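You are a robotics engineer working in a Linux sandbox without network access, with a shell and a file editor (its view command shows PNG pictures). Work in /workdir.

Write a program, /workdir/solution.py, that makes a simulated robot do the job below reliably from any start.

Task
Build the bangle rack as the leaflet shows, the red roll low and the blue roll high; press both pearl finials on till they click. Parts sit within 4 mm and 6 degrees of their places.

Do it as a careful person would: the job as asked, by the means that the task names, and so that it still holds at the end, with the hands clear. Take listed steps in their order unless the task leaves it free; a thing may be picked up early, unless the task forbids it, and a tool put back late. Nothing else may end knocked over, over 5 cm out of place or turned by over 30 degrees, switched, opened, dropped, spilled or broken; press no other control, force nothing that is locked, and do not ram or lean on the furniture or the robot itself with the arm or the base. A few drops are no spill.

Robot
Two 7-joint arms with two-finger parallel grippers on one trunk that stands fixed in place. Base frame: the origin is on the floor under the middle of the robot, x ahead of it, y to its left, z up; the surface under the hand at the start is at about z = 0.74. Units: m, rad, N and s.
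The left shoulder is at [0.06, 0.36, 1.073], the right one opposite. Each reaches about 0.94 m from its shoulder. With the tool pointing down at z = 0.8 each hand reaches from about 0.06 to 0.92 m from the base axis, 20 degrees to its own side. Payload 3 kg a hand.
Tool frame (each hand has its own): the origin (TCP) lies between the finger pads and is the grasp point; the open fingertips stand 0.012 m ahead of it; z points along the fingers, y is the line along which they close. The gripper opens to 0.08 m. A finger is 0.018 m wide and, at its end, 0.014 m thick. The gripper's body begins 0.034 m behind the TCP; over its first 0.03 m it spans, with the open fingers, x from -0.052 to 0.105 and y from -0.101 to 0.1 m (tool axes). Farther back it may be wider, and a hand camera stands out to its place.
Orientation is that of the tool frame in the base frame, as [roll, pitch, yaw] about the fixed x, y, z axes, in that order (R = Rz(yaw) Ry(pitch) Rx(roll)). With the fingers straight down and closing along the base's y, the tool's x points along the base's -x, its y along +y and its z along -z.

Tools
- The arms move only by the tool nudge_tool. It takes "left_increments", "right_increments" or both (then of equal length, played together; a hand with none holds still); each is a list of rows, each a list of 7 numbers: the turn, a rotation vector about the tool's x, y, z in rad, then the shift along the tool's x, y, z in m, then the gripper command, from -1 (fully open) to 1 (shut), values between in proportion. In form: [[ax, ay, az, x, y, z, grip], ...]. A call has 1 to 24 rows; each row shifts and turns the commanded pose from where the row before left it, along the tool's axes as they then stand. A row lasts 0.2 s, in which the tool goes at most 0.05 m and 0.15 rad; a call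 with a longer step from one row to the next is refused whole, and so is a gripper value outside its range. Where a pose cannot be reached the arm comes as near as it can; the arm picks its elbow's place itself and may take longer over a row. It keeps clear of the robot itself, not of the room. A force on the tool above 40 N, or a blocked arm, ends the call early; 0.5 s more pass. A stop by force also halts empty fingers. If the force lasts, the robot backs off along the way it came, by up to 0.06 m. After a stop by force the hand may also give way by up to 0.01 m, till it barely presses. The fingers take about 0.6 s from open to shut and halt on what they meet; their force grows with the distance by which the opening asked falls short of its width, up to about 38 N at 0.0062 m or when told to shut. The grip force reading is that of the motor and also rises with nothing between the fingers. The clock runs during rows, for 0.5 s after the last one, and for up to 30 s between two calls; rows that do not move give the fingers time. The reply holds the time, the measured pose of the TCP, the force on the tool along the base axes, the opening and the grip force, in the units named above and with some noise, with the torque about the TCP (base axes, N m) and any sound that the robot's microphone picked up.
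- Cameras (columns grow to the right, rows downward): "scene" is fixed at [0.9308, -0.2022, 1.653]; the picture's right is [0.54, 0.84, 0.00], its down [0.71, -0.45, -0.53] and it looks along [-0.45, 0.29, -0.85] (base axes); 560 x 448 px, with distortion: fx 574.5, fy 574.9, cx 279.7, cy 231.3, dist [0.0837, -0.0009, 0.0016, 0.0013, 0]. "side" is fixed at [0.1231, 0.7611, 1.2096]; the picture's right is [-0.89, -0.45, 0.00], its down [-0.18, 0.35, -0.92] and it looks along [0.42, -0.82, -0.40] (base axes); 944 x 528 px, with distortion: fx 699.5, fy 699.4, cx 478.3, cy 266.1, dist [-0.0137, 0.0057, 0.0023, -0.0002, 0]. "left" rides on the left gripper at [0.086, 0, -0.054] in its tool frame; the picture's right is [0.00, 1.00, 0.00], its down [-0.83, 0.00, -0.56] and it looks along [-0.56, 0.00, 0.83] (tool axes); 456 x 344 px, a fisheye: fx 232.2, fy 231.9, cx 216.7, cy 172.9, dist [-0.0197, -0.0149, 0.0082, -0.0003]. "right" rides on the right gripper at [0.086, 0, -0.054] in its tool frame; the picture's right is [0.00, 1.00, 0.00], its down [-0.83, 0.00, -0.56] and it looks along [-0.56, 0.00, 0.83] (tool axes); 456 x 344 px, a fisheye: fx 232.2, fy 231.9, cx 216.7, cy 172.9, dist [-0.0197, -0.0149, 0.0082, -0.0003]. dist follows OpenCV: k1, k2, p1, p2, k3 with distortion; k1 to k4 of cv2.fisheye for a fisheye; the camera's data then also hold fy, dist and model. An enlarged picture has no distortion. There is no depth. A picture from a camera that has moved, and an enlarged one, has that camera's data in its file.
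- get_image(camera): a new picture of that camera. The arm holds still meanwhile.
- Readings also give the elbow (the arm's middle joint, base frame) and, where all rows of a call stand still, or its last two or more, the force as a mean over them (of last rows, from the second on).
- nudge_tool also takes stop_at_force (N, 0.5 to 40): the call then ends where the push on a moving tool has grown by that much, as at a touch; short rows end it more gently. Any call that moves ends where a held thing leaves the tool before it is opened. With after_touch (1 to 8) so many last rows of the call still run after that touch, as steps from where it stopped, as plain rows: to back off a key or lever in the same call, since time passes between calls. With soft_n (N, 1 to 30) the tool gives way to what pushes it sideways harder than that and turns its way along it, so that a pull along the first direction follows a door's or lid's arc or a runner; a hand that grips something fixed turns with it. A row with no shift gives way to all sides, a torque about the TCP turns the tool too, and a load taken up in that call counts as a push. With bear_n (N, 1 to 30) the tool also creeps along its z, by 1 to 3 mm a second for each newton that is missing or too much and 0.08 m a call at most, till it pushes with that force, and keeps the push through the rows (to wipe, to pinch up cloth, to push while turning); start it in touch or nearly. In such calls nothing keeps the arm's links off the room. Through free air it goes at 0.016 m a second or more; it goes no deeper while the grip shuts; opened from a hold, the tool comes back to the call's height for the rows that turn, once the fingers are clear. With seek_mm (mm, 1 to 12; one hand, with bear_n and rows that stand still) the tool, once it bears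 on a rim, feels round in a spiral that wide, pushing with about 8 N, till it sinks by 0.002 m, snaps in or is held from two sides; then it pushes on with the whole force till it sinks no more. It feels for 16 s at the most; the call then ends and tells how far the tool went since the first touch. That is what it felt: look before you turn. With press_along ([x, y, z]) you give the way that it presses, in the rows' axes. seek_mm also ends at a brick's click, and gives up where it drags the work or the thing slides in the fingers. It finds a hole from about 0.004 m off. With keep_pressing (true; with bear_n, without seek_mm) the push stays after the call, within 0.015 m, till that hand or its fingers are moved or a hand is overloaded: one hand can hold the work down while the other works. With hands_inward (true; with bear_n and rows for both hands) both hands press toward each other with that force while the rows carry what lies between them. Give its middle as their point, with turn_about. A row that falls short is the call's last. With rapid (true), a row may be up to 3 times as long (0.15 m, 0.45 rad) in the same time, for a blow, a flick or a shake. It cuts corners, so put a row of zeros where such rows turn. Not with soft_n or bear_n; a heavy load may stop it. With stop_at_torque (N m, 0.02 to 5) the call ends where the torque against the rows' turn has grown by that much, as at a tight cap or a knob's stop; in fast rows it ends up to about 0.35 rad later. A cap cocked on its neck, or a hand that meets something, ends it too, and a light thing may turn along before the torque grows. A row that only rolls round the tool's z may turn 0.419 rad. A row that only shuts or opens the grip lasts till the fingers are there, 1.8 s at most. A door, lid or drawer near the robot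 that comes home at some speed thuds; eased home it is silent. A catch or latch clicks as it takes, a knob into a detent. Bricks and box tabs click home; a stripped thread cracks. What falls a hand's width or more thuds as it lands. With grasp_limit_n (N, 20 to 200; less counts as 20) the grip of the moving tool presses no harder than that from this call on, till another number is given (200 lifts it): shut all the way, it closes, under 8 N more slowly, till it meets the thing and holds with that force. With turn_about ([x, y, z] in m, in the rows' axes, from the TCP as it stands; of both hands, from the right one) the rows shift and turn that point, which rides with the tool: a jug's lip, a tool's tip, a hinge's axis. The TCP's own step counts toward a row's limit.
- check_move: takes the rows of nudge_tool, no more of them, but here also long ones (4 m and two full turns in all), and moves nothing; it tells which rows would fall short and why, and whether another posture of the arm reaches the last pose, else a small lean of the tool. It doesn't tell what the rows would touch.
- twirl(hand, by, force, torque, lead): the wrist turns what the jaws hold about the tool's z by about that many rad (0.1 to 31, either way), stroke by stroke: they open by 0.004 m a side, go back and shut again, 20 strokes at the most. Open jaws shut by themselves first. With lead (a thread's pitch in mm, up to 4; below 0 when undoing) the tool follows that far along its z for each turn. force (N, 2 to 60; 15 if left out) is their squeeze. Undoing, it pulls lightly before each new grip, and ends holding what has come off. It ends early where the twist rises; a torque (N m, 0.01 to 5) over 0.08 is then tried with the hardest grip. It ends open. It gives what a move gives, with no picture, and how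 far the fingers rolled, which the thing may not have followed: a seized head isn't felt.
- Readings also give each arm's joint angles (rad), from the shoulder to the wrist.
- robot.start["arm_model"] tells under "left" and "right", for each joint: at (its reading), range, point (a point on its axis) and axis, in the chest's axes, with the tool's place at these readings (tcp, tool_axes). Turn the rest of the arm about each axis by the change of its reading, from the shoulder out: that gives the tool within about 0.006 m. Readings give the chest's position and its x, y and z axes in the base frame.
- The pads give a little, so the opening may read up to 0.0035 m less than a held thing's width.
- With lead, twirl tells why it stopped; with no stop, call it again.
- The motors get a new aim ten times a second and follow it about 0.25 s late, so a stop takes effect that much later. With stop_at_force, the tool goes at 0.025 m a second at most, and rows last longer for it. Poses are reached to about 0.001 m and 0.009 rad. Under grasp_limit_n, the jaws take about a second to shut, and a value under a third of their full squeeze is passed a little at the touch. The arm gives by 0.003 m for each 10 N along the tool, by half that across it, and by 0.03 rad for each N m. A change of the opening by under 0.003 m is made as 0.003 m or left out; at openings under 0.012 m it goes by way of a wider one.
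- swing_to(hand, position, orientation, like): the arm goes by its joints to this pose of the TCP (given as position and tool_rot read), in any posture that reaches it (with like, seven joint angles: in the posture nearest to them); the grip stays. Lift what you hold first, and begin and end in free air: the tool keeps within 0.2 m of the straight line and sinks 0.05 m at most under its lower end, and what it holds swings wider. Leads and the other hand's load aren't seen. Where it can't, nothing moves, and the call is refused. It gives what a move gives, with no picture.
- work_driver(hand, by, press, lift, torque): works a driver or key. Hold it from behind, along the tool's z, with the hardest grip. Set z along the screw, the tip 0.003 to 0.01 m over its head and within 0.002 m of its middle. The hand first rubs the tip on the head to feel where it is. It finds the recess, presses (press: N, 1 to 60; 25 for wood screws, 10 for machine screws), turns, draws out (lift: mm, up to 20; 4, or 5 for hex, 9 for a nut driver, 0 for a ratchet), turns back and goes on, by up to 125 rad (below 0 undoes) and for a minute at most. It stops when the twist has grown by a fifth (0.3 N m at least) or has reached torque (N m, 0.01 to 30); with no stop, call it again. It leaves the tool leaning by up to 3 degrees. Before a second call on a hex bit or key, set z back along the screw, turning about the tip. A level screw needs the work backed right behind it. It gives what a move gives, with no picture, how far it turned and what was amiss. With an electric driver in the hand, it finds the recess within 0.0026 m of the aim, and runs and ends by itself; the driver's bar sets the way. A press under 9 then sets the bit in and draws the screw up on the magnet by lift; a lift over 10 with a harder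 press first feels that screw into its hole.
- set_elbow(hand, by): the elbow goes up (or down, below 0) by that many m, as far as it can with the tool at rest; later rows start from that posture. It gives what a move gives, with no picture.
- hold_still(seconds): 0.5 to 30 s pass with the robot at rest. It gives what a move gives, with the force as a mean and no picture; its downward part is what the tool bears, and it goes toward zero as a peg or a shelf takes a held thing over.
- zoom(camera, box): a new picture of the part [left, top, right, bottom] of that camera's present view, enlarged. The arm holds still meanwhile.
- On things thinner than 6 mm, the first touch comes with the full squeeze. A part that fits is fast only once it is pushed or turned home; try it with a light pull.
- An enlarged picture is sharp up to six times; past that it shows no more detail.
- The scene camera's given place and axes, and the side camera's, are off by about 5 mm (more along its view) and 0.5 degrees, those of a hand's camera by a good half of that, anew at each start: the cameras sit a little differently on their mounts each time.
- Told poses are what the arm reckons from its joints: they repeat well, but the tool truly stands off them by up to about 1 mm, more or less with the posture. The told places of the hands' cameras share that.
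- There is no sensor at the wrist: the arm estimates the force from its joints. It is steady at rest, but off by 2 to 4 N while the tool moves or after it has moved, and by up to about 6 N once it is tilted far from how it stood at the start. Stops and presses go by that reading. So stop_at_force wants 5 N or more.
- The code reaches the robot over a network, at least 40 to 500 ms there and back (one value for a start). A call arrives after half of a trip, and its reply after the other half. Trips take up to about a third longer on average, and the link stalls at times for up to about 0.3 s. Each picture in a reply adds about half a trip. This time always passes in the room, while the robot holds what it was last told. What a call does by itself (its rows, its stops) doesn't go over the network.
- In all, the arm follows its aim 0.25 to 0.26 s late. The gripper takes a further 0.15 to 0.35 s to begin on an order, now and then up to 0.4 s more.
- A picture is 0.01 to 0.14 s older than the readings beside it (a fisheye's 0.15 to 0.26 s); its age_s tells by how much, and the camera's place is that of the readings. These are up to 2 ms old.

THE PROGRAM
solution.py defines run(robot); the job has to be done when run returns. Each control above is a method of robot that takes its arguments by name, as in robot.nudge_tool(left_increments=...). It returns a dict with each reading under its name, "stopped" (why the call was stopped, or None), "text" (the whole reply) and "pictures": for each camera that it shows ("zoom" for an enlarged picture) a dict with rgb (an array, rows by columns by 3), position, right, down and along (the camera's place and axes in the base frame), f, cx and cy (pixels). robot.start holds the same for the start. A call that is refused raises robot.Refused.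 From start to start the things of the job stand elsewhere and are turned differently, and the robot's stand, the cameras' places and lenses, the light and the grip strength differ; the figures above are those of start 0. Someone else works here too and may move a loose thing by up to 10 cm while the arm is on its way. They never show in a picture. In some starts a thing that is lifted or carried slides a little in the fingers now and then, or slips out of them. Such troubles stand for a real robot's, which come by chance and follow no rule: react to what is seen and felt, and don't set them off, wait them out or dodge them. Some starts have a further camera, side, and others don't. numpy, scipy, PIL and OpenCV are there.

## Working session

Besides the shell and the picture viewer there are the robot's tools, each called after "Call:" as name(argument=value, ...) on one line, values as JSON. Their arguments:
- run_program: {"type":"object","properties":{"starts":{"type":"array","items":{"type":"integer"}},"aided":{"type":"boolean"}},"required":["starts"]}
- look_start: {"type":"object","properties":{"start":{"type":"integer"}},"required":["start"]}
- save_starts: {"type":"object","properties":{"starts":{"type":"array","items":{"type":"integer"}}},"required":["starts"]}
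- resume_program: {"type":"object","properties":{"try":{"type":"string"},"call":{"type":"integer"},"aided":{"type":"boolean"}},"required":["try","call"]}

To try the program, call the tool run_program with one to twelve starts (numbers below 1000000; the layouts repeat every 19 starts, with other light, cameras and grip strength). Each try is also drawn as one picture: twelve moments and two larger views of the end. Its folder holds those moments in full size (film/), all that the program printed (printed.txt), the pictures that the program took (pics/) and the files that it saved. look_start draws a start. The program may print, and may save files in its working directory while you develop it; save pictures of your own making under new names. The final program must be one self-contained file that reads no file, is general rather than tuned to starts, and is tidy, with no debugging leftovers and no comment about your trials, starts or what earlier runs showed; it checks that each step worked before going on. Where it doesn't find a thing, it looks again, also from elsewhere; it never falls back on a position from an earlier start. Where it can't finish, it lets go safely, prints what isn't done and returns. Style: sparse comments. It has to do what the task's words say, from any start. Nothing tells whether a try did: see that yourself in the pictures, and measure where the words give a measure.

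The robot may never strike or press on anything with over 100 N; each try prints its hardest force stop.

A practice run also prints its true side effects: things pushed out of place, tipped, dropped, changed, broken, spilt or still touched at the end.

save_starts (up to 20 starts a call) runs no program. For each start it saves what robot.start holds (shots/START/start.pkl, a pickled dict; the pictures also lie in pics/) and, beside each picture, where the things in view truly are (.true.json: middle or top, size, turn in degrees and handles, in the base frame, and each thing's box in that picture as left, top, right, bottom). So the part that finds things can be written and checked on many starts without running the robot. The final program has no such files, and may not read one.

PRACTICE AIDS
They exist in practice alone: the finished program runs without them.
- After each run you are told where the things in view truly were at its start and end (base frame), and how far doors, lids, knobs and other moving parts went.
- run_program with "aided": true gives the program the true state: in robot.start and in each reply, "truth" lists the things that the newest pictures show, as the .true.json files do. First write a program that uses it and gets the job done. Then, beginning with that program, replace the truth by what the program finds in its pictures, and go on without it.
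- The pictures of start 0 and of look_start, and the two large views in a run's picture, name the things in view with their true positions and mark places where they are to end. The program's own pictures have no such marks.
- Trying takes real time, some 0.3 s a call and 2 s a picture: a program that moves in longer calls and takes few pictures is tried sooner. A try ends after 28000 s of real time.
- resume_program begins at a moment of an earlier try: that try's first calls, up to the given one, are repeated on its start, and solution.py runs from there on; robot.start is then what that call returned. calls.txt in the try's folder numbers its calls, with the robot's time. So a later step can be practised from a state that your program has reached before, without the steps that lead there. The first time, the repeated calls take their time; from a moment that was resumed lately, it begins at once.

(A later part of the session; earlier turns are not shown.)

```bash
cd /workdir/dev; sed -n 420,800p s5_job.py
```

```text
            part.missed_at = middle
            raise Trouble('the %s is not seen where it lay' % part.name)

    def take(self, part, plan):
        straight, slanted = [room_costs(plan.hand[None], plan.opening, self.obstacles(part), s)[0] for s in (0, SLANT)]
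        slant = SLANT if isinstance(part, Finial) and slanted < straight else 0
        arm, grip, back = plan.arm, inv(part.pose) @ plan.hand, pose((0, 0, -APPROACH - slant))
        part.failed_grasps.append(plan.hand)
        self.travel(arm, raised(plan.hand @ back, 0.015))
        arm.jaws(plan.opening)
        self.confirm(arm, part)
        hand = part.pose @ grip
        arm.go(hand @ back)
        if arm.touch(hand, 7) and norm(arm.tool[:3, 3] - hand[:3, 3]) > 2.5 * MM:
            arm.go(hand @ back)
            raise Trouble('the fingers met something on the way to the %s' % part.name)
        arm.jaws(part.pinch)
        grip = inv(arm.tool) @ part.gripped(hand)
        grip[1, 3] -= (inv(arm.tool) @ hand)[1, 3]
        if abs(part.skew(hand)) > 0.1:
            arm.move(raised(arm.goal, 0.008), step=0.002)
        if not (-4.5 * MM < arm.width - part.width_in(hand) < 1.5 * MM and part.held_by(arm)):
            arm.jaws(plan.opening)
            arm.go(hand @ back)
            raise Trouble('the fingers did not close on the %s' % part.name)
        part.failed_grasps.pop()
        self.held, self.grip = (arm, part), grip
        arm.go(arm.goal @ pose((0, 0, -slant)) if slant else raised(arm.goal, 0.03), step=0.015)
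        self.check_hold()

    def check_hold(self):
        """Looks at the held part and brings its pose up to date."""
        arm, part = self.held
        part.pose = arm.tool @ self.grip
        if part.held_by(arm):
            near = part.points[norm(part.points - arm.camera_at(arm.tool)[:3, 3], axis=1) < 0.125]
            view = arm.look(near if len(near) else part.points, 90)
            part.pose = arm.tool @ self.grip
            if part.in_hand(view, arm.tool, self.obstacles(part)):
                self.grip = inv(arm.tool) @ part.pose
        if not part.held_by(arm):
            raise Trouble('the %s slipped out of the fingers' % part.name)

    def bring(self, choices, height):
        """Carries the held part over the best (cost, pose) goal of the first choice that has one; gives that pose."""
        arm, part = self.held
        part.pose = arm.tool @ self.grip
        for goals in choices:
            plan = best_plan([arm], part, [(0.0, arm.tool, 0.0)], goals, self.obstacles(part), True)
            if plan:
                vias = way_round(part.middle, plan.goal[:3, 3]) if isinstance(part, Finial) else []
                self.carry(arm, part, raised(plan.goal @ inv(self.grip), height), vias)
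                return plan.goal
        raise Trouble('the %s cannot be put down as it is held' % part.name)

    def let_go(self):
        arm, part = self.held
        part.pose = arm.tool @ self.grip
        self.held = None
        arm.jaws(part.width_in(arm.tool) + part.play)
        arm.go(arm.goal @ pose((0, 0, -APPROACH)), step=0.015)

    def set_down(self):
        """At a resting place, or just over one if the fingers stand out too far, or else on the table as it is held."""
        arm, part = self.held
        places = self.resting_places(part)
        lowest = min(gripper(0.08).lowest(arm.tool), part.shape.boxes.lowest(part.pose))
        as_held = pose((*-part.middle[:2], MM - lowest)) @ part.pose
        choices = [[(cost, raised(T, up)) for cost, T in places] for up in (0, 3 * MM, 6 * MM)]
        on_table = [(0, placed(x, y, TABLE, yaw) @ as_held) for x, y in TABLE_SPOTS for yaw in YAWS]
        choices.append(self.free(part, on_table))
        goal = self.bring(choices, {Finial: 0.01, End: TAB + SAG}.get(type(part), 0.005 + SAG))
        part.rests.append(goal)
        if isinstance(part, Plate) and goal[2, 2] > 0.999:
            self.lower_in(goal)
        else:
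            self.check_hold()
            arm.touch(raised(goal @ inv(self.grip), -0.002), 5)
        self.let_go()

    def seen_goal(self, goal):
        """The goal as this hand's camera finds it from the parts that make it."""
        arm, part = self.held
        ends = [end for end in self.ends if end.done and not isinstance(part, End)]
        if isinstance(part, Finial):
            ends = [end for end in ends if end.side * goal[1, 3] > 0]
        things = [(END, end.goals[0]) for end in ends] or [(PLINTH, np.eye(4))]
        points = np.concatenate([apply(T, shape.points) for shape, T in things])
        near = points[norm(points - goal[:3, 3], axis=1) < (0.04 if isinstance(part, Finial) else 0.1)]
        view = arm.look(near, 90)
        sigma = [0.0015, 0.0015, 0.0006, 0.003, 0.003, 0.005]
        fit = fit_group([view], things, pose(goal[:3, 3]), sigma, 2 * MM, self.others(*ends))
        return fit.motion @ goal if fit.share > 0.5 else goal

    def put_in(self, headroom):
        part = self.held[1]
        self.lower_in(self.bring([[(0, T) for T in part.goals]], part.entry + headroom))

    def lower_in(self, goal):
        """Lowers the held part into a slot or onto a peg, by feel if it keeps landing on the rim."""
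        arm, part = self.held
        for by_feel in (False, False, True, True):
            self.check_hold()
            seen = self.seen_goal(goal)
            hand = seen @ inv(self.grip)
            arm.go(raised(hand, max(arm.goal[2, 3] - hand[2, 3], part.entry + 0.005)), raised(hand, part.entry + 0.005))
            self.rig.settle()
            arm.touch(raised(hand, -0.005), 8)
            if by_feel and isinstance(part, (End, Finial)) and arm.tool[2, 3] > hand[2, 3] + 4 * MM:
                arm.seek(10, 3 * MM)
            self.check_hold()
            if part.middle[2] - apply(seen, part.shape.points)[:, 2].mean() < part.sunk or self.clicked():
                return
            arm.go(raised(arm.tool, 0.012))
        raise Trouble('the %s does not go into its place' % part.name)

    def recover(self):
        """After a trouble: leaves nothing in the fingers and gets the hands up."""
        for arm in self.arms:
            if arm.astray():
                arm.lose_aim()
        if self.held:
            arm, part = self.held
            part.pose = arm.tool @ self.grip
            if part.held_by(arm):
                try:
                    arm.go(raised(arm.goal, 0.02))
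                    self.check_hold()
                    self.set_down()
                except Trouble:
                    if self.held and part.held_by(arm):
                        arm.touch(raised(arm.tool, TABLE - arm.tool[2, 3]), 6)
            if self.held:
                self.held = None
                arm.jaws(arm.width + 0.02)
                part.lose()
        for arm in self.arms:
            arm.rise()

    def free(self, part, places):
        """Those of the (cost, pose) places that no loose part is near; one that was tried before costs more."""
        built = [other for other in self.parts if other.done]
        poses = np.array([T for _, T in places])
        gaps = part.shape.boxes.clearance(poses, self.others(part, *built) + self.keep_clear, 0.07)
        gaps[part.shape.boxes.clearance(poses, self.others(part) + self.leaflet) < -MM] = 0
        costs = np.array([cost for cost, _ in places]) + 20 * (0.07 - gaps)
        for rest in part.rests:
            same_tilt = np.abs(poses[:, 2, 2] - rest[2, 2]) < 0.01
            costs += 2 * same_tilt * (norm(poses[:, :3, 3] - rest[:3, 3], axis=1) < 0.05)
        return [(cost, T) for cost, T, gap in zip(costs, poses, gaps) if gap > 0.015]

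    def resting_places(self, part):
        return self.free(part, part.resting_places(all(end.done for end in self.ends)))

    def plan(self, part, goals, obstacles):
        grasps = open_grasps(part, part.grasps(), obstacles)
        plan = best_plan(self.arms, part, grasps, goals, obstacles)
        if isinstance(part, Finial) and (plan is None or plan.cost > 2.5 and part.tilt < 0.3):
            grasps += open_grasps(part, tight_grasps(part.middle, obstacles), obstacles, SLANT)
            plan = best_plan(self.arms, part, grasps, goals, obstacles)
        return plan

    def plan_aside(self, part, built=(), gone=()):
        """The plan to move the part to a free place, now or once some parts are built in or taken away."""
        obstacles = sum((other.shape.boxes.at(other.goals[0]) for other in built), self.obstacles(part, *built, *gone))
        return self.plan(part, self.resting_places(part), obstacles)

    def in_the_way(self, part):
        """What has to go for the part to be taken: a loose part, or the last ones of a rack that shuts it in."""
        loose = [other for other in self.parts if other is not part and other.pose is not None and not other.done]
        upper = [other for other in self.parts[4:1:-1] if other is not part and other.done]
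        ends = [end for end in self.ends if end is not part and end.done and end.side in self.bare_sides()]
        choices = [[other] for other in loose] + [upper[:count + 1] for count in range(len(upper))]
        choices += [upper + [end] for end in ends] + [upper + ends] * (len(ends) > 1)
        return next((gone for gone in choices if self.plan_aside(part, gone=gone) and self.plan_aside(gone[0])), [])

    def make_room(self, part):
        self.keep_clear = Boxes.of((-70, 70, -70, 70, -300, 300)).at(pose(part.middle))
        for other in self.in_the_way(part):
            self.locate(other)
            self.set_aside(other, False)
            self.locate(other)
        self.keep_clear = Boxes()
        self.locate(part)

    def sweep(self, part):
        """Slides a part out of a narrow place with the shut fingertips; tells whether there is a way to."""
        plan = best_sweep(self.arms, part, self.obstacles(part)) if len(part.sweeps) < 5 else None
        if plan is None:
            return False
        arm, back = plan.arm, pose((0, 0, -APPROACH - SLANT))
        part.sweeps.append(plan.hand)
        self.travel(arm, raised(plan.hand @ back, 0.015))
        arm.jaws(0)
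        arm.go(plan.hand @ back)
        if not arm.touch(plan.hand, 7) or norm(arm.tool[:3, 3] - plan.hand[:3, 3]) < 2.5 * MM:
            if isinstance(part, Plate):
                arm.move(plan.goal @ inv(plan.hand) @ arm.goal, step=0.003, bear_n=7)
                arm.lose_aim()
            else:
                arm.touch(plan.goal, 7)
            part.pose = pose((*(arm.tool - plan.hand)[:2, 3], 0)) @ part.pose
        arm.go(arm.goal @ back)
        self.follow_board()
        return True

    def set_aside(self, part, make_room=True):
        plan = self.plan_aside(part)
        if (plan is None or part.eludes()) and self.sweep(part):
            return
        if plan is None and make_room:
            self.make_room(part)
            plan = self.plan_aside(part)
        if plan is None:
            raise Trouble('there is no room to take the %s' % part.name)
        part.done = False
        self.take(part, plan)
        self.set_down()
        self.follow_board()

    def bare_sides(self):
        return [s for s in (1, -1) if not any(f.done and f.middle[1] * s > 0 for f in self.finials)]

    def free_pegs(self):
        return [placed(PEG[0], s * SLOT_Y, SEAT + END_TOP + PEARL_FLAT, yaw) for s in self.bare_sides() for yaw in YAWS]

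    def plan_build(self, part):
        return self.plan(part, [(0, T) for T in part.goals], self.obstacles(part))

    def clear_ahead(self):
        """Moves loose parts out of places where the growing rack would shut them in."""
        for part in self.rolls + self.finials:
            steps = [other for other in self.parts[:min(self.parts.index(part), 5)] if not other.done]
            if part.done or not steps:
                continue
            if part.pose is None:
                self.locate(part)

            def cost_after(count):
                plan = self.plan_aside(part, steps[:count])
                return plan.cost if plan else np.inf

            now = cost_after(0)
            if now + 1 < cost_after(len(steps)) and all(now < cost_after(n) + 0.5 for n in range(1, len(steps))):
                self.locate(part)
                self.set_aside(part)
                self.locate(part)

    def build(self, part):
        for _ in range(8):
            if part is not self.next_part():
                return
            self.locate(part)
            if self.sits(part):
                return
            plan = self.plan_build(part)
            if plan is None:
                self.set_aside(part)
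                continue
            self.take(part, plan)
            self.put_in(SAG)
            self.let_go()
        raise Trouble('the %s does not get into its place' % part.name)

    def sits(self, part):
        part.done = part.off(part.goals) < part.slack
        return part.done

    def mount(self, part):
        """Turns a finial till it stands free on its flat, sets it on a peg and presses it till it clicks."""
        part.goals, forces = self.free_pegs(), [34, 25]
        for _ in range(9):
            if part is not self.next_part():
                return
            self.locate(part)
            self.rig.sounds.clear()
            stands = part.tilt < 0.3 and self.obstacles(part).distance(part.middle[None] + [0, 0, 0.004])[0] > 10 * MM
            plan = self.plan_build(part) if stands else None
            if plan:
                self.take(part, plan)
                self.put_in(0.014)
                if not self.clicked():
                    plan.arm.jaws(0)
                    plan.arm.push(raised(plan.arm.goal, -0.012), 24)
                self.let_go()
            elif part.tilt > 0.3 or part.off(part.goals) > part.slack:
                self.set_aside(part)
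            elif forces:
                self.press_on(part, forces.pop())
            else:
                self.doubts.append('a finial is pressed on its peg, but no click was heard')
                break
            if self.clicked():
                break
        else:
            raise Trouble('a finial does not get onto its peg')
        part.pose, part.done = min(part.goals, key=lambda T: part.off([T])), True
        self.rig.sounds.clear()

    def press_on(self, part, force):
        peg = min(part.goals, key=lambda T: part.off([T]))[:3, 3]
        tops = [hand_pose(peg + [0, 0, PEARL_R + TIP], yaw) for yaw in YAWS[::3]]
        arm, top = min(product(self.arms, tops), key=lambda option: strain(*option) + option[0].parked)
        self.travel(arm, raised(top, 0.02))
        arm.jaws(0)
        arm.push(raised(top, -0.014), force)
        arm.go(raised(top, 0.02))

    def clicked(self):
        return any(word in sound for sound in self.rig.sounds for word in ('snap', 'click'))

    def inspect(self):
        """Looks the rack over, more closely where in doubt, and marks the parts that have left their places."""
        self.follow_board()
        view = self.overview((0.03, 0), np.concatenate([part.points for part in self.parts]) * [1.15, 1.15, 1])
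        for part in self.parts[2:]:
            before = part.pose
            if not (view and part.follow(view, self.obstacles(part), 3 * MM) and self.sits(part)):
                part.pose = before
                part.done = self.study(part) and self.sits(part)

    def attempt(self, step, tries):
        for count in range(1, tries + 1):
            try:
                if count > 1:
                    self.recover()
                    self.follow_board()
                return step()
            except MISHAPS as trouble:
                print('trouble:', trouble)
        raise Trouble('gave up after %d tries' % tries)

    def next_part(self):
        return next((part for part in self.parts if not part.done), None)

    def complete(self):
        for part in islice(iter(self.next_part, None), 20):
            if isinstance(part, Finial):
                self.attempt(lambda: self.mount(part), 6)
            else:
                self.attempt(self.clear_ahead, 4)
                self.attempt(lambda: self.build(part), 6)

    def run(self):
        self.attempt(self.find_board, 2)
        for arm in self.arms:
            self.attempt(lambda: self.calibrate(arm), 3)
        self.attempt(self.survey, 3)
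        self.complete()
        self.attempt(self.inspect, 2)
        self.complete()


def run(robot):
    job = Job(robot)
    for step in [job.run, job.recover] + [arm.park for arm in job.arms]:
        try:
            step()
        except MISHAPS as trouble:
            print('stopped:', trouble)
    missing = [part.name for part in job.parts if not part.done] + job.doubts
    print('not done: ' + ', '.join(missing) if missing else 'the rack is built')
```

```bash
cd /workdir/dev; cat s4_parts.py
```

```text
# ---------------------------------------------------------------- the parts

YAWS = np.arange(24) * PI / 12
SHUT_TIPS = np.array(list(product((-9, 9), (-14, 14), (0, 12)))) * MM
HOLDERS = [placed(0.04, 0.15 * s, 0, yaw) for s in (1, -1) for yaw in (0, PI)]
SLOTS = [placed(0, SLOT_Y * s, SEAT, yaw) for s in (1, -1) for yaw in (0, PI)]
TABLE_SPOTS = [(x, s * y) for s in (1, -1) for x, y in ((-0.03, 0.38), (0.08, 0.38), (-0.06, 0.47), (0.12, 0.47))]


class Part:
    """goals: its poses in the rack; entry: how far it sinks in there; slack: how far off it may sit;
    pinch: the opening asked to hold it; play: how much wider than it the jaws open to let go."""
    view_elevations, view_distance, most_tilt, pinch = [(0.9, 1.1)], 0.27, 0.8, 0.0
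    twins, edge_weight = [np.eye(4)], 0
    loose_sigma = [0.01, 0.01, 0.01, 0.15, 0.1, 0.1]

    def __init__(self, name):
        self.name = name
        self.pose, self.last = None, np.zeros(3)
        self.done = False
        self.failed_grasps, self.rests, self.sweeps = [], [], []
        self.missed_at = np.full(3, np.inf)

    @property
    def boxes(self):
        return Boxes() if self.pose is None else self.shape.boxes.at(self.pose)

    @property
    def points(self):
        return apply(self.pose, self.shape.points)

    @property
    def middle(self):
        return self.points.mean(0)

    def lose(self):
        if self.pose is not None:
            self.last = self.middle
        self.pose, self.done = None, False

    def width_in(self, hands):
        return np.full(np.shape(hands)[:-2], self.thickness)

    def held_by(self, arm):
        return arm.width > max(self.thickness / 2, self.pinch + MM)

    def skew(self, hand):
        return 0.0

    def gripped(self, hand):
        """Its pose once the jaws have shut on it."""
        return self.pose

    def eludes(self):
        return False

    def can_slide(self, steps, obstacles):
        return False

    def prepared(self, view):
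        return view

    def variants(self, guess):
        return []

    def look_alikes(self, fit):
        return []

    def view_cost(self, ray):
        return abs(ray @ self.pose[:3, 0]) ** 2

    def fit(self, views, guess, sigma, reach, blockers):
        return fit_part(views, self.shape, guess, sigma, reach, blockers, self.shape.points.mean(0))

    def follow(self, view, blockers, reach):
        """Corrects the pose from a picture; tells whether the part is about where it was thought to be."""
        fit = self.fit([self.prepared(view)], self.pose, self.sigma, reach, blockers)
        if fit.share < 0.55 or fit.count < 20:
            return False
        self.pose = fit.pose
        return True

    def make_out(self, views, guesses, blockers, clutter, alike, least):
        """Fits the guesses and, if they fit poorly, whatever shows the part's colour; then the best's look-alikes."""
        def fits_of(poses, sigma, reach):
            return [fit for fit in (self.fit(prepared, T, sigma, reach, blockers) for T in poses) if fit.count > 20]

        def merit(fit, favoured=()):
            likelihood = np.exp(-2 * norm(fit.pose[:3, 3] - self.last)) * (1 if fit in favoured else 0.9)
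            return fit.share > least, fit.count * (fit.share - 0.3) * likelihood

        prepared = [self.prepared(view) for view in views]
        expected = fits_of(guesses, self.sigma, 6 * MM)
        fits = expected + fits_of([T for guess in guesses for T in self.variants(guess)], self.sigma, 6 * MM)
        if max([fit.share for fit in fits], default=0) < 0.8:
            evidence = [Evidence(view, self.colour, clutter, alike) for view in views]
            fits += fits_of(hunt(self.shape, self.twins, self.edge_weight, evidence), self.loose_sigma, 4 * MM)
        if not fits:
            return False
        best = max(fits, key=lambda fit: merit(fit, expected))
        if len(views) < 3:
            best = max([best] + fits_of(self.look_alikes(best), self.loose_sigma, 4 * MM), key=merit)
        if best.share > least:
            self.pose = best.pose
        return best.share > least

    def in_hand(self, view, tool, blockers):
        """Corrects the pose of the held part, which may have slid or swung in the fingers."""
        view, pinch = self.prepared(view), tool @ pose((0, 0, 0.6 * TIP))

        def fits_from(swings, sigma):
            for slid, swing in product(self.slides, swings):
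                guess = raised(self.pose, -slid)
                fit = fit_group([view], [(self.shape, guess)], pinch, sigma, 3 * MM, blockers, (0, 0, 0, *swing, 0))
                fit.pose = fit.motion @ guess
                yield fit.share - 2 * norm(fit.pose[:3, 3] - self.pose[:3, 3]) - 0.2 * norm(fit.x[3:]), fit

        fits = list(fits_from([(0, 0)], self.hand_sigma))
        if max(fit.share for _, fit in fits) < 0.85:
            fits += fits_from(self.swings, self.swing_sigma)
        fit = max(fits, key=lambda f: f[0])[1]
        if fit.share > 0.5:
            self.pose = fit.pose
        return fit.share > 0.5

    def off(self, goals):
        """How far the part's far points are from the nearest of these poses."""
        return min(norm(apply(T, self.shape.points) - self.points, axis=1).max() for T in goals)


class Plate(Part):
    """It is taken by its faces or, where it has fallen flat, across its edges."""
    most_tilt = 1.6
    swings = list(product((0, 0.14, -0.14, 0.28, -0.28), (0, 0.12, -0.12)))
    swing_sigma = [0.006, 0.0015, 0.012, 0.12, 0.15, 0.04]

    def width_in(self, hands):
        return np.where(np.abs(hands[..., :3, 1] @ self.pose[:3, 1]) > 0.7, self.thickness, self.breadth)

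    def view_cost(self, ray):
        return 1 - (ray @ self.pose[:3, 1]) ** 2

    def edge_holds(self, leans):
        """(cost, hand) in the part's frame, from either face and to several depths."""
        holds = []
        for (extra, middle), face, way, lean in product(self.edge_spots, (1, -1), (1, -1), leans):
            up, across = np.array([0, face, 0]), way * np.array(self.edge_way)
            on_face = frame([np.cross(across, up), across, up], middle)
            height = TIP * np.cos(lean) + 9 * MM * abs(np.sin(lean)) - self.thickness / 2
            holds += [(extra + cost, on_face @ hand_pose((0, 0, height - depth * MM), 0, (0, lean)))
                      for cost, depth in ((3.0, -0.7), (2.5, 2), (2.0, 6))]
        return holds

    def grasps(self):
        grasps = [(cost, self.pose @ hand) for cost, hand in self.holds() if tilt_of(self.pose @ hand) < 0.85]
        grasps = [(cost, hand, round(self.width_in(hand) + self.play + 0.042 * abs(np.sin(self.skew(hand))), 3))
                  for cost, hand in grasps]
        boxes = self.boxes
        return [grasp for grasp in grasps if gripper(grasp[2]).clearance(grasp[1], boxes) > 0.5 * MM]

    def can_slide(self, steps, obstacles):
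        boxes = self.boxes
        least = obstacles.gaps(boxes, 0.0) - 1.5 * MM
        lies = self.middle[2] < 0.05 and abs(self.pose[2, 1]) > 0.6
        return lies and all((obstacles.gaps(boxes.at(pose(step)), 0.0) > least).all() for step in steps)

    def sweeping_poses(self, way):
        """(cost, pose) for the shut fingertips on its upper face, to drag it."""
        up = self.pose[:3, 1] * np.sign(self.pose[2, 1])
        spots = [self.middle, *apply(self.pose, [middle for _, middle in self.edge_spots])]
        aside = self.pose[:3, :3] @ self.edge_way * 6 * MM
        for p, quarter, lean in product([p + k * aside for p in spots for k in (0, 1, -1)], range(4), (0, 0.25, -0.25)):
            hand = hand_pose(p, np.arctan2(self.pose[1, 0], self.pose[0, 0]) + quarter * PI / 2, (0, lean))
            depth = self.thickness / 2 - ((apply(hand, SHUT_TIPS) - p) @ up).min()
            yield 25 * norm(p - self.middle) + 2 * abs(lean), raised(hand, depth / up[2])

    def later_grasps(self, shift):
        x, y, _ = self.pose[:3, :3] @ self.edge_way
        spots = apply(self.pose, [middle for _, middle in self.edge_spots]) + shift
        return self.breadth + self.play, [hand_pose((*p[:2], surface_at(p) + 0.014), np.arctan2(y, x) + turn)
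                                          for p in spots for turn in (PI / 2, -PI / 2)]

    def flat_rests(self):
        """Flat on the table, turned so that it can be stood up."""
        centred = pose(-self.shape.points.mean(0))
        lays = [pose(r=(0, PI / 2, 0)) @ placed(0, 0, 0, face * PI / 2) @ centred for face in (1, -1)]
        return [(8, placed(x, y, TABLE + self.thickness / 2, yaw * np.sign(y)) @ T)
                for x, y in TABLE_SPOTS for yaw in np.radians([0, 60, 90, 120]) for T in lays]


class End(Plate):
    shape, colour, thickness, breadth, play = END, 'wood', 8 * MM, 50 * MM, 22 * MM
    entry, slack, sunk = TAB, 6 * MM, 8 * MM
    sigma = [0.005, 0.003, 0.002, 0.03, 0.02, 0.02]
    hand_sigma = [0.004, 0.001, 0.012, 0.005, 0.04, 0.005]
    slides = np.arange(0, 36, 7) * MM
    twins = [pose(r=(0, turn, 0)) @ pose(r=(0, 0, flip)) for turn in YAWS[::3] for flip in (0, PI)]
    edge_weight = 1.3
    edge_spots, edge_way = [(0, (0.045, 0, 0.1255)), (0, (0, 0, 0.0075))], (1, 0, 0)

    def __init__(self, name, side):
        super().__init__(name)
        self.side = side
        self.goals = [placed(0, SLOT_Y * side, SEAT)]
        self.homes = [T for T in HOLDERS if T[1, 3] * side > 0]
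        self.last = self.homes[0][:3, 3]

    def holds(self):
        holds = [(cost, hand_pose((x, 0, z), 0, (0, lean)))
                 for cost, x, z, lean in ((0, 0.027, 0.1035, -0.2), (0.8, 0.024, 0.111, 0), (1.3, 0.012, 0.111, 0))]
        if self.pose[2, 2] < 0.97:
            spots = np.array([(27, 103), (52, 112), (-10, 85), (-42, 62), (-42, 35), (52, 75), (52, 35), (0, 15)]) * MM
            holds += [(2, hand_pose((x, 0, z), yaw, (0, lean))) for x, z in spots for yaw in (0, PI) for lean in YAWS]
            holds += self.edge_holds((-0.3, 0, 0.25, 0.5, 0.7))
        return holds

    def resting_places(self, on_rack):
        return [(0, T) for T in HOLDERS + SLOTS] + self.flat_rests()


class Rail(Plate):
    shape, colour, thickness, breadth, play = RAIL, 'pink', 4 * MM, 28 * MM, 16 * MM
    entry, slack, sunk = 2 * RAIL_NOTCH, 4 * MM, 8 * MM
    sigma = [0.005, 0.003, 0.002, 0.04, 0.01, 0.02]
    hand_sigma = [0.001, 0.001, 0.01, 0.005, 0.04, 0.005]
    slides = np.arange(0, 22, 7) * MM
    twins = [np.eye(4), pose(r=(PI, 0, 0))]
    goals = [placed(0, 0, SEAT + RAIL_FLOOR - RAIL_NOTCH, yaw) for yaw in (-PI / 2, PI / 2)]
    homes = [placed(-0.11, 0, 0, yaw) for yaw in (-PI / 2, PI / 2)]
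    spots = np.array([0, 12, -12, 25, -25, 50, -50, 87, -87]) * MM
    edge_spots, edge_way = [(20 * abs(x), (x, 0, 0.014)) for x in spots], (0, 0, 1)

    def variants(self, guess):
        """It may lie farther along itself, or stand upright in its holder."""
        along, *beside = apply(inv(self.homes[0]), guess[:3, 3])
        upright = [self.homes[0] @ pose((along + x * MM, 0, 0)) for x in (-10, 0, 10) if norm(beside) < 10 * MM]
        return [guess @ pose((x * MM, 0, 0)) for x in (-24, -12, 12, 24)] + upright

    def look_alikes(self, fit):
        """Upside down or, if it fits poorly, rolled any way about its length."""
        rolls = [(PI, 0)] if fit.share > 0.85 else product(YAWS[::2], (0, 8 * MM))
        return [raised(fit.pose, up) @ turn_about((0, 0, RAIL_NOTCH), (roll, 0, 0)) for roll, up in rolls]

    def hinged(self, angle):
        """A turn about its lower edge, in its own frame."""
        return turn_about((0, 0, self.breadth * (self.pose[2, 2] < 0)), (angle, 0, 0))

    def skew(self, hand):
        _, across, up = hand[:3, 1] @ self.pose[:3, :3]
        return np.arctan(up / across) if abs(across) > 0.7 else 0.0

    def gripped(self, hand):
        return self.pose @ self.hinged(self.skew(hand))

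    def holds(self):
        """Where it lies aslant, also with the hand more upright than it, so that the jaws raise it as they shut."""
        holds = [(30 * z + 60 * max(0, z - 0.022) + 20 * abs(x - 0.012) + 3 * abs(lean),
                  hand_pose((0, 0, z), yaw) @ pose((x, 0, 0), (0, lean, 0)))
                 for z in (0.016, 0.019, 0.022, 0.028, 0.035) for x in (0.012, 0, -0.012, 0.035, -0.035, -0.055)
                 for yaw in (0, PI) for lean in (0, 0.3, -0.3)]
        flip = pose((0, 0, self.breadth), (PI, 0, 0))
        if self.pose[2, 2] < 0.97:
            holds += [(cost + 1.5, flip @ hand) for cost, hand in holds] + self.edge_holds((-0.25, 0, 0.4))
        slant = -np.arctan2(self.pose[2, 1] * np.sign(self.pose[2, 2]), abs(self.pose[2, 2]))
        from_above = flip if self.pose[2, 2] < 0 else np.eye(4)
        holds += [(3 + 3 * skew + 30 * z + 10 * abs(x),
                   self.hinged(np.sign(slant) * skew) @ from_above @ hand_pose((x, 0, z), yaw))
                  for skew in (0.25, 0.5, 0.7) if skew < abs(slant) < 1.25
                  for z in (0.019, 0.023, 0.028) for x in self.spots for yaw in (0, PI)]
        return holds

    def resting_places(self, on_rack):
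        """In its holder; leaning in the blue roll's notches, to get at its faces; upside down and about to lie flat."""
        x, floor = ROLL_NOTCH['blue']
        leaning = [(2, pose((x - 2.3 * MM * way, y, SEAT + floor + MM), (0, 0.35 * way, 0)) @ placed(0, 0, 0, yaw))
                   for way in (1, -1) for y in (0.012, -0.012) for yaw in (-PI / 2, PI / 2)]
        toppling = [(10, placed(x, y, TABLE + 27.4 * MM, yaw) @ pose(r=(PI + 0.3, 0, 0)))
                    for x, y in TABLE_SPOTS for yaw in YAWS[::3]]
        return [(0, T) for T in self.homes] + (leaning if on_rack else []) + self.flat_rests() + toppling


class BangleRoll(Part):
    shape, thickness, play = ROLL, 2 * ROLL_R, 10 * MM
    entry, slack, sunk = 22 * MM, 4.5 * MM, 6 * MM
    sigma = [0.01, 0.01, 0.004, 1e-6, 0.08, 0.1]
    loose_sigma = [0.01, 0.01, 0.01, 1e-6, 0.1, 0.1]
    hand_sigma = [0.005, 0.001, 0.004, 1e-6, 0.06, 0.01]
    swing_sigma = [0.008, 0.001, 0.006, 1e-6, 0.2, 0.02]
    slides = [0, 7 * MM]
    swings = [(0, pitch) for pitch in (0.1, -0.1, 0.22, -0.22, 0.35, -0.35)]
    spins = [placed(0, 0, 0, yaw) @ pose(r=(spin, 0, 0)) for yaw in (0, PI) for spin in np.radians(range(-80, 81, 5))]
    homes = []

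    def __init__(self, colour):
        super().__init__(colour + ' roll')
        self.colour = colour
        x, floor = ROLL_NOTCH[colour]
        self.goals = [placed(x, 0, SEAT + floor + AXLE_R, PI / 2) @ spin for spin in self.spins]

    def prepared(self, view):
        return flattened(view, self.colour)

    def off(self, goals):
        tips = np.array([[AXLE_HALF, 0, 0], [-AXLE_HALF, 0, 0]])
        return min(norm(apply(T, tips[::way]) - apply(self.pose, tips), axis=1).max() for T in goals for way in (1, -1))

    def grasps(self):
        along = self.pose[:3, 0]
        across = unit(np.cross([0, 0, 1], along))
        self.pose = frame([along, across, np.cross(along, across)], self.pose[:3, 3])
        return [(25 * abs(x) + abs(lean) + 80 * back + 30 * (0.05 - opening),
                 self.pose @ hand_pose((x, 0, 0), yaw, (lean, 0)) @ pose((0, 0, MM - back)), opening)
                for x in np.arange(-0.048, 0.049, 0.012) for yaw in (0, PI) for lean in np.arange(-0.6, 0.61, 0.2)
                for back in (0, 0.004, 0.008) for opening in (0.05, 0.038)]

    def resting_places(self, on_rack):
        places = ((0.02, 0.235, 0.017), (-0.02, 0.195, ROLL_R), (0, 0.33, TABLE + ROLL_R), (0, 0.41, TABLE + ROLL_R))
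        return [(0, placed(x, s * y, z) @ spin) for s in (1, -1) for x, y, z in places for spin in self.spins[::2]]


class Finial(Part):
    """It stands on its flat, or lies still with its hole at one of a few tilts."""
    shape, thickness, play = PEARL, 2 * PEARL_R, 12 * MM
    entry, slack, sunk = 8 * MM, 5 * MM, 4 * MM
    view_elevations, view_distance = [(1.5, 1.3, 1.1), (0.8, 0.62, 1.0)], 0.22
    steady_tilts = np.radians([0, 78, 120, 143, 180])
    pinch = 14 * MM  # jaws told to shut would shoot a slipping ball away

    def __init__(self):
        super().__init__('finial')
        self.goals = []
        self.hunch = np.zeros(3)

    @property
    def tilt(self):
        return np.arccos(np.clip(self.pose[2, 2], -1, 1))

    def eludes(self):
        return sum(norm(hand[:3, 3] - self.middle) < 0.015 for hand in self.failed_grasps) > 1

    def can_slide(self, steps, obstacles):
        track = self.middle + steps
        return obstacles.distance(track[2:] + [0, 0, 2 * MM]).min() >= 7.5 * MM and np.ptp(surface_at(track)) == 0

    def sweeping_poses(self, way):
        """(cost, pose) for the shut fingertips just behind it, to push it that way."""
        ahead, aside, up = placed(0, 0, 0, way)[:3, :3].T
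        leans = 0, 0.2, -0.2, 0.33, -0.33, 0.44, -0.44, 0.6, -0.6
        for quarter, skew, lean in product(range(4), (0, 0.26, -0.26), leans):
            hand = hand_pose(self.middle, way + quarter * PI / 2 + skew, (0, lean))
            to_middle = self.middle - apply(hand, SHUT_TIPS)
            behind = ahead * ((to_middle @ ahead).min() - PEARL_R - 2 * MM) + up * ((to_middle @ up).max() - 5.5 * MM)
            in_line = aside * (aside @ (self.middle - apply(hand, (0, 0, TIP))))
            for shift in (0, 6 * MM, -6 * MM):
                cost = 3 * abs(skew) + abs(lean) + 150 * abs(shift) + 0.5 * (quarter % 2)
                yield cost, pose(behind + in_line + shift * aside) @ hand

    def later_grasps(self, shift):
        return 0.034, [hand_pose(self.middle + shift + [0, 0, 7 * MM], yaw) for yaw in YAWS]

    def lay(self, middle, hole=(0, 0, -1)):
        """The hole is darkest toward its top, so it seems to face a little higher than it does."""
        tilt = self.steady_tilts[np.abs(self.steady_tilts + 0.1 - np.arccos(-hole[2])).argmin()]
        self.pose = placed(*middle, np.arctan2(hole[1], hole[0])) @ pose(r=(0, -tilt, 0))

    def view_cost(self, ray):
        return 2.5 * ray @ self.hunch

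    def follow(self, view, blockers, reach):
        middle = find_ball(view, self.middle, reach + 4 * MM, blockers)
        if middle is None:
            return False
        eye = view.place
        shift = eye + (middle - eye) * (self.middle[2] - eye[2]) / (middle[2] - eye[2]) - self.middle
        self.pose = pose(shift) @ self.pose
        return norm(shift) < 3 * MM

    def in_hand(self, view, tool, blockers):
        about, sigma = frame(tool[:3, :3].T, self.middle), [0.003, 0.0004, 0.004, 1e-6, 1e-6, 1e-6]
        fits = [fit_group([view], [(PEARL, self.pose)], about, sigma, 1.5 * MM, blockers, (0, 0, z * MM, 0, 0, 0))
                for z in (0, 2.5, -2.5, 5, -5, 7.5)]
        fit = max(fits, key=lambda f: f.share - 20 * norm(f.x[:3]))
        if fit.share > 0.5:
            self.pose = fit.motion @ self.pose
        return fit.share > 0.5

    def off(self, goals):
        return min([norm(T[:3, 3] - self.middle) for T in goals], default=np.inf)

    def grasps(self):
        if self.tilt > 0.3:
            way = np.arctan2(-self.pose[1, 2], -self.pose[0, 2]) if self.tilt < 3.1 else YAWS
            return (self.grasps_at(np.append(way, way + PI), np.radians([0, -12, 12, -23, 23, 33, 42]), 0.5)
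                    + [(cost + 1, T, w) for cost, T, w in self.grasps_at(YAWS, (0, 0.25, -0.25), 2)])
        return self.grasps_at(YAWS, (0, 0.17, -0.17, 0.35, -0.35), 2)

    def grasps_at(self, yaws, leans, lean_cost):
        height, out = min(self.middle[2] - surface_at(self.middle), PEARL_R), []
        for lean in leans:
            depth = min(TIP - (height - 1.3 * MM - 8 * MM * abs(np.sin(lean))) / np.cos(lean), 9 * MM)
            out += [(lean_cost * abs(lean) + 150 * abs(x) + 40 * (0.034 - opening),
                     hand_pose(self.middle, yaw, (0, lean)) @ pose((x, 0, -d)), opening)
                    for d in {depth, 8.5 * MM if self.tilt > 0.3 else depth}
                    for yaw in yaws for x in (0, 0.003, -0.003) for opening in (0.034, 0.025)]
        return out

    def resting_places(self, on_rack):
        """Near enough to upright to drop on its flat or, where there is room to turn it further, at a steady tilt."""
        table = [(x, s * y) for s in (1, -1) for x, y in ((-0.03, 0.35), (0.05, 0.39))]
        board = [(x, s * y) for s in (1, -1) for x, y in ((-0.06, 0.19), (-0.095, 0.225), (0.02, 0.235))]
        upright = [(4 * tilt ** 2, tilt) for tilt in np.radians([0, 11, 21] if self.tilt > 0.3 else [0])]
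        steady = [(3 + 2 * tilt, tilt) for tilt in self.steady_tilts[1:] if tilt < self.tilt + 0.3]
        return [(cost, placed(x, y, surface_at((x, y)) + min(PEARL_R, PEARL_FLAT + 4.2 * MM * tilt), yaw)
                 @ pose(r=(0, -tilt, 0)))
                for spots, tilts, yaws in ((table + board, upright, YAWS[::2]), (table, steady, (PI / 2, -PI / 2)))
                for x, y in spots for cost, tilt in tilts for yaw in yaws]
```

```bash
cd /workdir/runs; grep -n -E '>>|FORCED|stopped|take |sweep|ELBOW|trouble' 045_start2023/notes.txt | tail -60; tail -30 045_start2023/printed.txt
```

```text
21:#92 take left end left c0.37 hand [ 67.2 150.2 104.4   0.   -0.   -0.2] w0.030 to [ 0. 75.] t0
34:#138 take right end right c0.78 hand [  13.3 -149.9  104.3    3.1    0.    -0.2] w0.030 to [  0. -75.] t0
47:#184 take tie rail right c0.64 hand [-110.   -12.1   16.5    1.6    0.     0. ] w0.020 to [0. 0.] t0
51:>> trouble: FORCED DROP tie rail f0.37 at [-88. -12. 163.]
58:#233 t360 sweep True tie rail L48 sh 0.95 est [-113.4   28.2   14.4] err [-0.4  1.2  0.4] yaw -90.0 tilt 90 cpu5.8
60:#242 take tie rail right c6.18 hand [-112.8  -23.6   21.2    1.6    0.     0.4] w0.044 to [40. 12.] t20
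69:#271 take tie rail right c0.62 hand [ 46.5  -0.3 137.3   1.6   0.5   0. ] w0.020 to [0. 0.] t0
73:>> trouble: FORCED DROP tie rail f0.41 at [ 10.  -9. 187.]
78:#303 take tie rail right c8.01 hand [ -1.9   8.3 125.9  -1.6   0.    0.4] w0.044 to [ 40. -12.] t20
87:#338 take tie rail right c0.62 hand [ 46.5 -24.3 137.6   1.6   0.5   0. ] w0.020 to [0. 0.] t0
91:>> trouble: FORCED DROP tie rail f0.34 at [  9. -15. 187.]
96:#369 take tie rail right c11.71 hand [  1.1  -6.9 132.3   1.6  -0.7   0. ] w0.044 to [  87. -368.] t90
106:#401 take tie rail right c10.43 hand [  81.2 -378.7    3.7   -0.5   -0.     0.4] w0.044 to [ 40. -12.] t20
115:#431 take tie rail left c0.62 hand [ 46.1   0.5 137.3  -1.6  -0.5  -0. ] w0.020 to [0. 0.] t0
119:>> trouble: FORCED DROP tie rail f0.43 at [  9.   9. 187.]
124:#464 take tie rail right c11.78 hand [ -1.9  -4.6 132.4   1.5  -0.   -0.3] w0.044 to [ -23. -368.] t90
133:#496 take tie rail right c11.36 hand [ -29.7 -379.5    3.8   -0.5   -0.     0.4] w0.044 to [ -53. -458.] t90
141:   #522 nudge_tool ['stopped in row 2 (right hand): the force on the tool passed its limit at 40 N (the readings are from after the stop); the commanded pose is now the measured one']
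142:>> trouble: the right hand was stopped: stopped in row 2 (right hand): the force on the tool passed its limit at 40 N (the readings are from after the stop); the commanded pose is now the measured one
145:   #528 nudge_tool ['stopped in row 2 (right hand): the force on the tool passed its limit at 40 N (the readings are from after the stop); the commanded pose is now the measured one']
146:>> trouble: the right hand was stopped: stopped in row 2 (right hand): the force on the tool passed its limit at 40 N (the readings are from after the stop); the commanded pose is now the measured one
149:   #534 nudge_tool ['stopped in row 2 (right hand): the force on the tool passed its limit at 40 N (the readings are from after the stop); the commanded pose is now the measured one']
150:>> trouble: the right hand was stopped: stopped in row 2 (right hand): the force on the tool passed its limit at 40 N (the readings are from after the stop); the commanded pose is now the measured one
153:   #540 nudge_tool ['stopped in row 2 (right hand): the force on the tool passed its limit at 40 N (the readings are from after the stop); the commanded pose is now the measured one']
154:>> trouble: the right hand was stopped: stopped in row 2 (right hand): the force on the tool passed its limit at 40 N (the readings are from after the stop); the commanded pose is now the measured one
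157:   #546 nudge_tool ['stopped in row 2 (right hand): the force on the tool passed its limit at 40 N (the readings are from after the stop); the commanded pose is now the measured one']
158:>> trouble: the right hand was stopped: stopped in row 2 (right hand): the force on the tool passed its limit at 40 N (the readings are from after the stop); the commanded pose is now the measured one
159:>> stopped: gave up after 6 tries
161:>> not done: tie rail, red roll, blue roll, finial, finial
drops {2: 4}; the right hand was stopped: stopped in ro | the right hand was stopped: stopped in ro | the right hand was stopped: stopped in ro | the right hand was stopped: stopped in ro | the right hand was stopped: stopped in ro | gave up after 6 tries |  tie rail, red roll, blue roll, finial, f
```

```bash
cd /workdir/dev; cat dbg.py | head -120; cat stress.py only.py mk.sh
```

```text
import pickle as _pickle, time as _time
LOG = []
def fmt(T):
    return '%s %s' % (np.round(T[:3, 3] * 1e3, 1), np.round(turn_of(T) * 1e3))
class Spy:
    def __init__(self, robot):
        self._r = robot; self.start = robot.start; self.Refused = robot.Refused; self.n = 0; self.truth = robot.start.get('truth')
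    def __getattr__(self, name):
        def f(**k):
            self.n += 1
            if self.n > 1500: raise RuntimeError('too many calls')
            r = getattr(self._r, name)(**k)
            if r.get('truth'): self.truth = r['truth']
            if name not in ('zoom', 'get_image', 'check_move'):
                known = ('t:', 'left_', 'right_', 'chest', 'stops so far', 'left joints allow', 'right joints allow')
                extra = [l for l in r['text'].split('\n') if not l.startswith(known)]
                if extra and not (len(extra) == 1 and 'as much as was asked' in extra[0]): note('   #%d' % self.n, name, [e.replace("the force on the tool changed by as much as was asked; the commanded pose now lies on the row's line, as far along as the tool got", 'TOUCH') for e in extra])
            return r
        return f
_picture = Rig.picture
def _logged(self, eye, box=None):
    v = _picture(self, eye, box)
    LOG.append(dict(n=getattr(self.robot, 'n', 0), cam=eye.name, picture=v.picture, told=v.told, board=eye.board.copy(), mount=eye.mount.copy(), hands=(v.hands.frames, v.hands.halves),
                    arms={a.name: (a.tool, a.width, a.camera_in_tool, a.eye.board.copy(), a.eye.mount.copy()) for a in self.arms}, truth=getattr(self.robot, 'truth', None)))
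    return v
Rig.picture = _logged
def save_log():
    _pickle.dump(LOG, open('log.pkl', 'wb'))
_out = []
def note(*a):
    _out.append(' '.join(str(x) for x in a))
def save_notes():
    open('notes.txt', 'w').write('\n'.join(_out) + '\n')
_carry = Job.carry
_S = dict(n=0, rng=None, building=False, stuck=0)
_put = Job.put_in
def _put2(self, headroom):
    _S['building'] = True
    try: return _put(self, headroom)
    finally: _S['building'] = False
Job.put_in = _put2
def _carry2(self, arm, part, T, vias):
    if _S['rng'] is None:
        _S['rng'] = np.random.default_rng(int(abs(self.rig.robot.start['left_position'][0] * 1e4 + self.rig.robot.start['right_position'][1] * 1e5)) + SEED)
    k = self.parts.index(part)
    if _S['building'] and k in KINDS and _S.setdefault(k, 0) < NDROP:
        _S[k] += 1
        f = _S['rng'].uniform(*globals().get('FRANGE', (0.15, 1.0)))
        go = arm.go
        def partial(*targets, **o):
            poses = arm.path(arm.goal, targets, 0.025, 0.12)
            arm.go = go
            n = max(1, int(round(len(poses) * f)))
            if n > 4: go(*poses[:n - 4], **o); poses = poses[n - 4:]; n = 4
            poses = poses[:n + 2]
            rows = arm.rows(poses)
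            hold = arm.squeeze
            for r in rows[max(0, n - 2):]: r[6] = float(1 - (arm.width + 0.005) / 0.04)
            rows += [[0.0] * 6 + [rows[-1][6]]] * 2
            arm.send(rows); arm.lose_aim(); arm.jaws((1 - hold) * 0.04)
            raise Trouble('FORCED DROP %s f%.2f at %s' % (part.name, f, np.round(arm.tool[:3, 3] * 1e3)))
        arm.go = partial
    return _carry(self, arm, part, T, vias)
Job.carry = _carry2
def _attempt(self, step, tries):
    count, first = 0, True
    while count < tries:
        try:
            if not first:
                self.recover()
                self.follow_board()
            first = False
            return step()
        except MISHAPS as trouble:
            print('trouble:', trouble)
            count = 1 if 'FORCED' in str(trouble) else count + 1
    raise Trouble('gave up after %d tries' % tries)
Job.attempt = _attempt
_sg = Spy.__getattr__
def _sg2(self, name):
    if self.n > 1400: self.n -= 1000
    return _sg(self, name)
Spy.__getattr__ = _sg2
_states = []
_loc = Job.locate
def _loc2(self, part):
    _loc(self, part)
    _states.append(dict(n=self.rig.robot.n, k=self.parts.index(part), poses=[None if p.pose is None else p.pose.copy() for p in self.parts], done=[p.done for p in self.parts], leaflet=(self.leaflet.frames, self.leaflet.halves), board=self.arms[0].eye.board.copy()))
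    _pickle.dump(dict(states=_states, start={k: v for k, v in self.rig.robot.start.items() if k != 'truth'}), open('states.pkl', 'wb'))
Job.locate = _loc2
_pr = _print
def _print(s): _pr('drops %s; %s' % ({k: v for k, v in _S.items() if isinstance(k, int)}, ' | '.join(x[9:50] for x in _said if 'FORCED' not in x)[-300:]))
Job.next_part = lambda self: next((p for p in self.parts[:UPTO] if not p.done), None)
Job.inspect = lambda self: None
cd /workdir/dev; cat s1_geom.py s2_see.py s2b_find.py s3_arm.py s4_parts.py s5_job.py > final.py; cat final.py dbg.py dbg2.py $1 > ../solution.py; python3 -m py_compile ../solution.py
```

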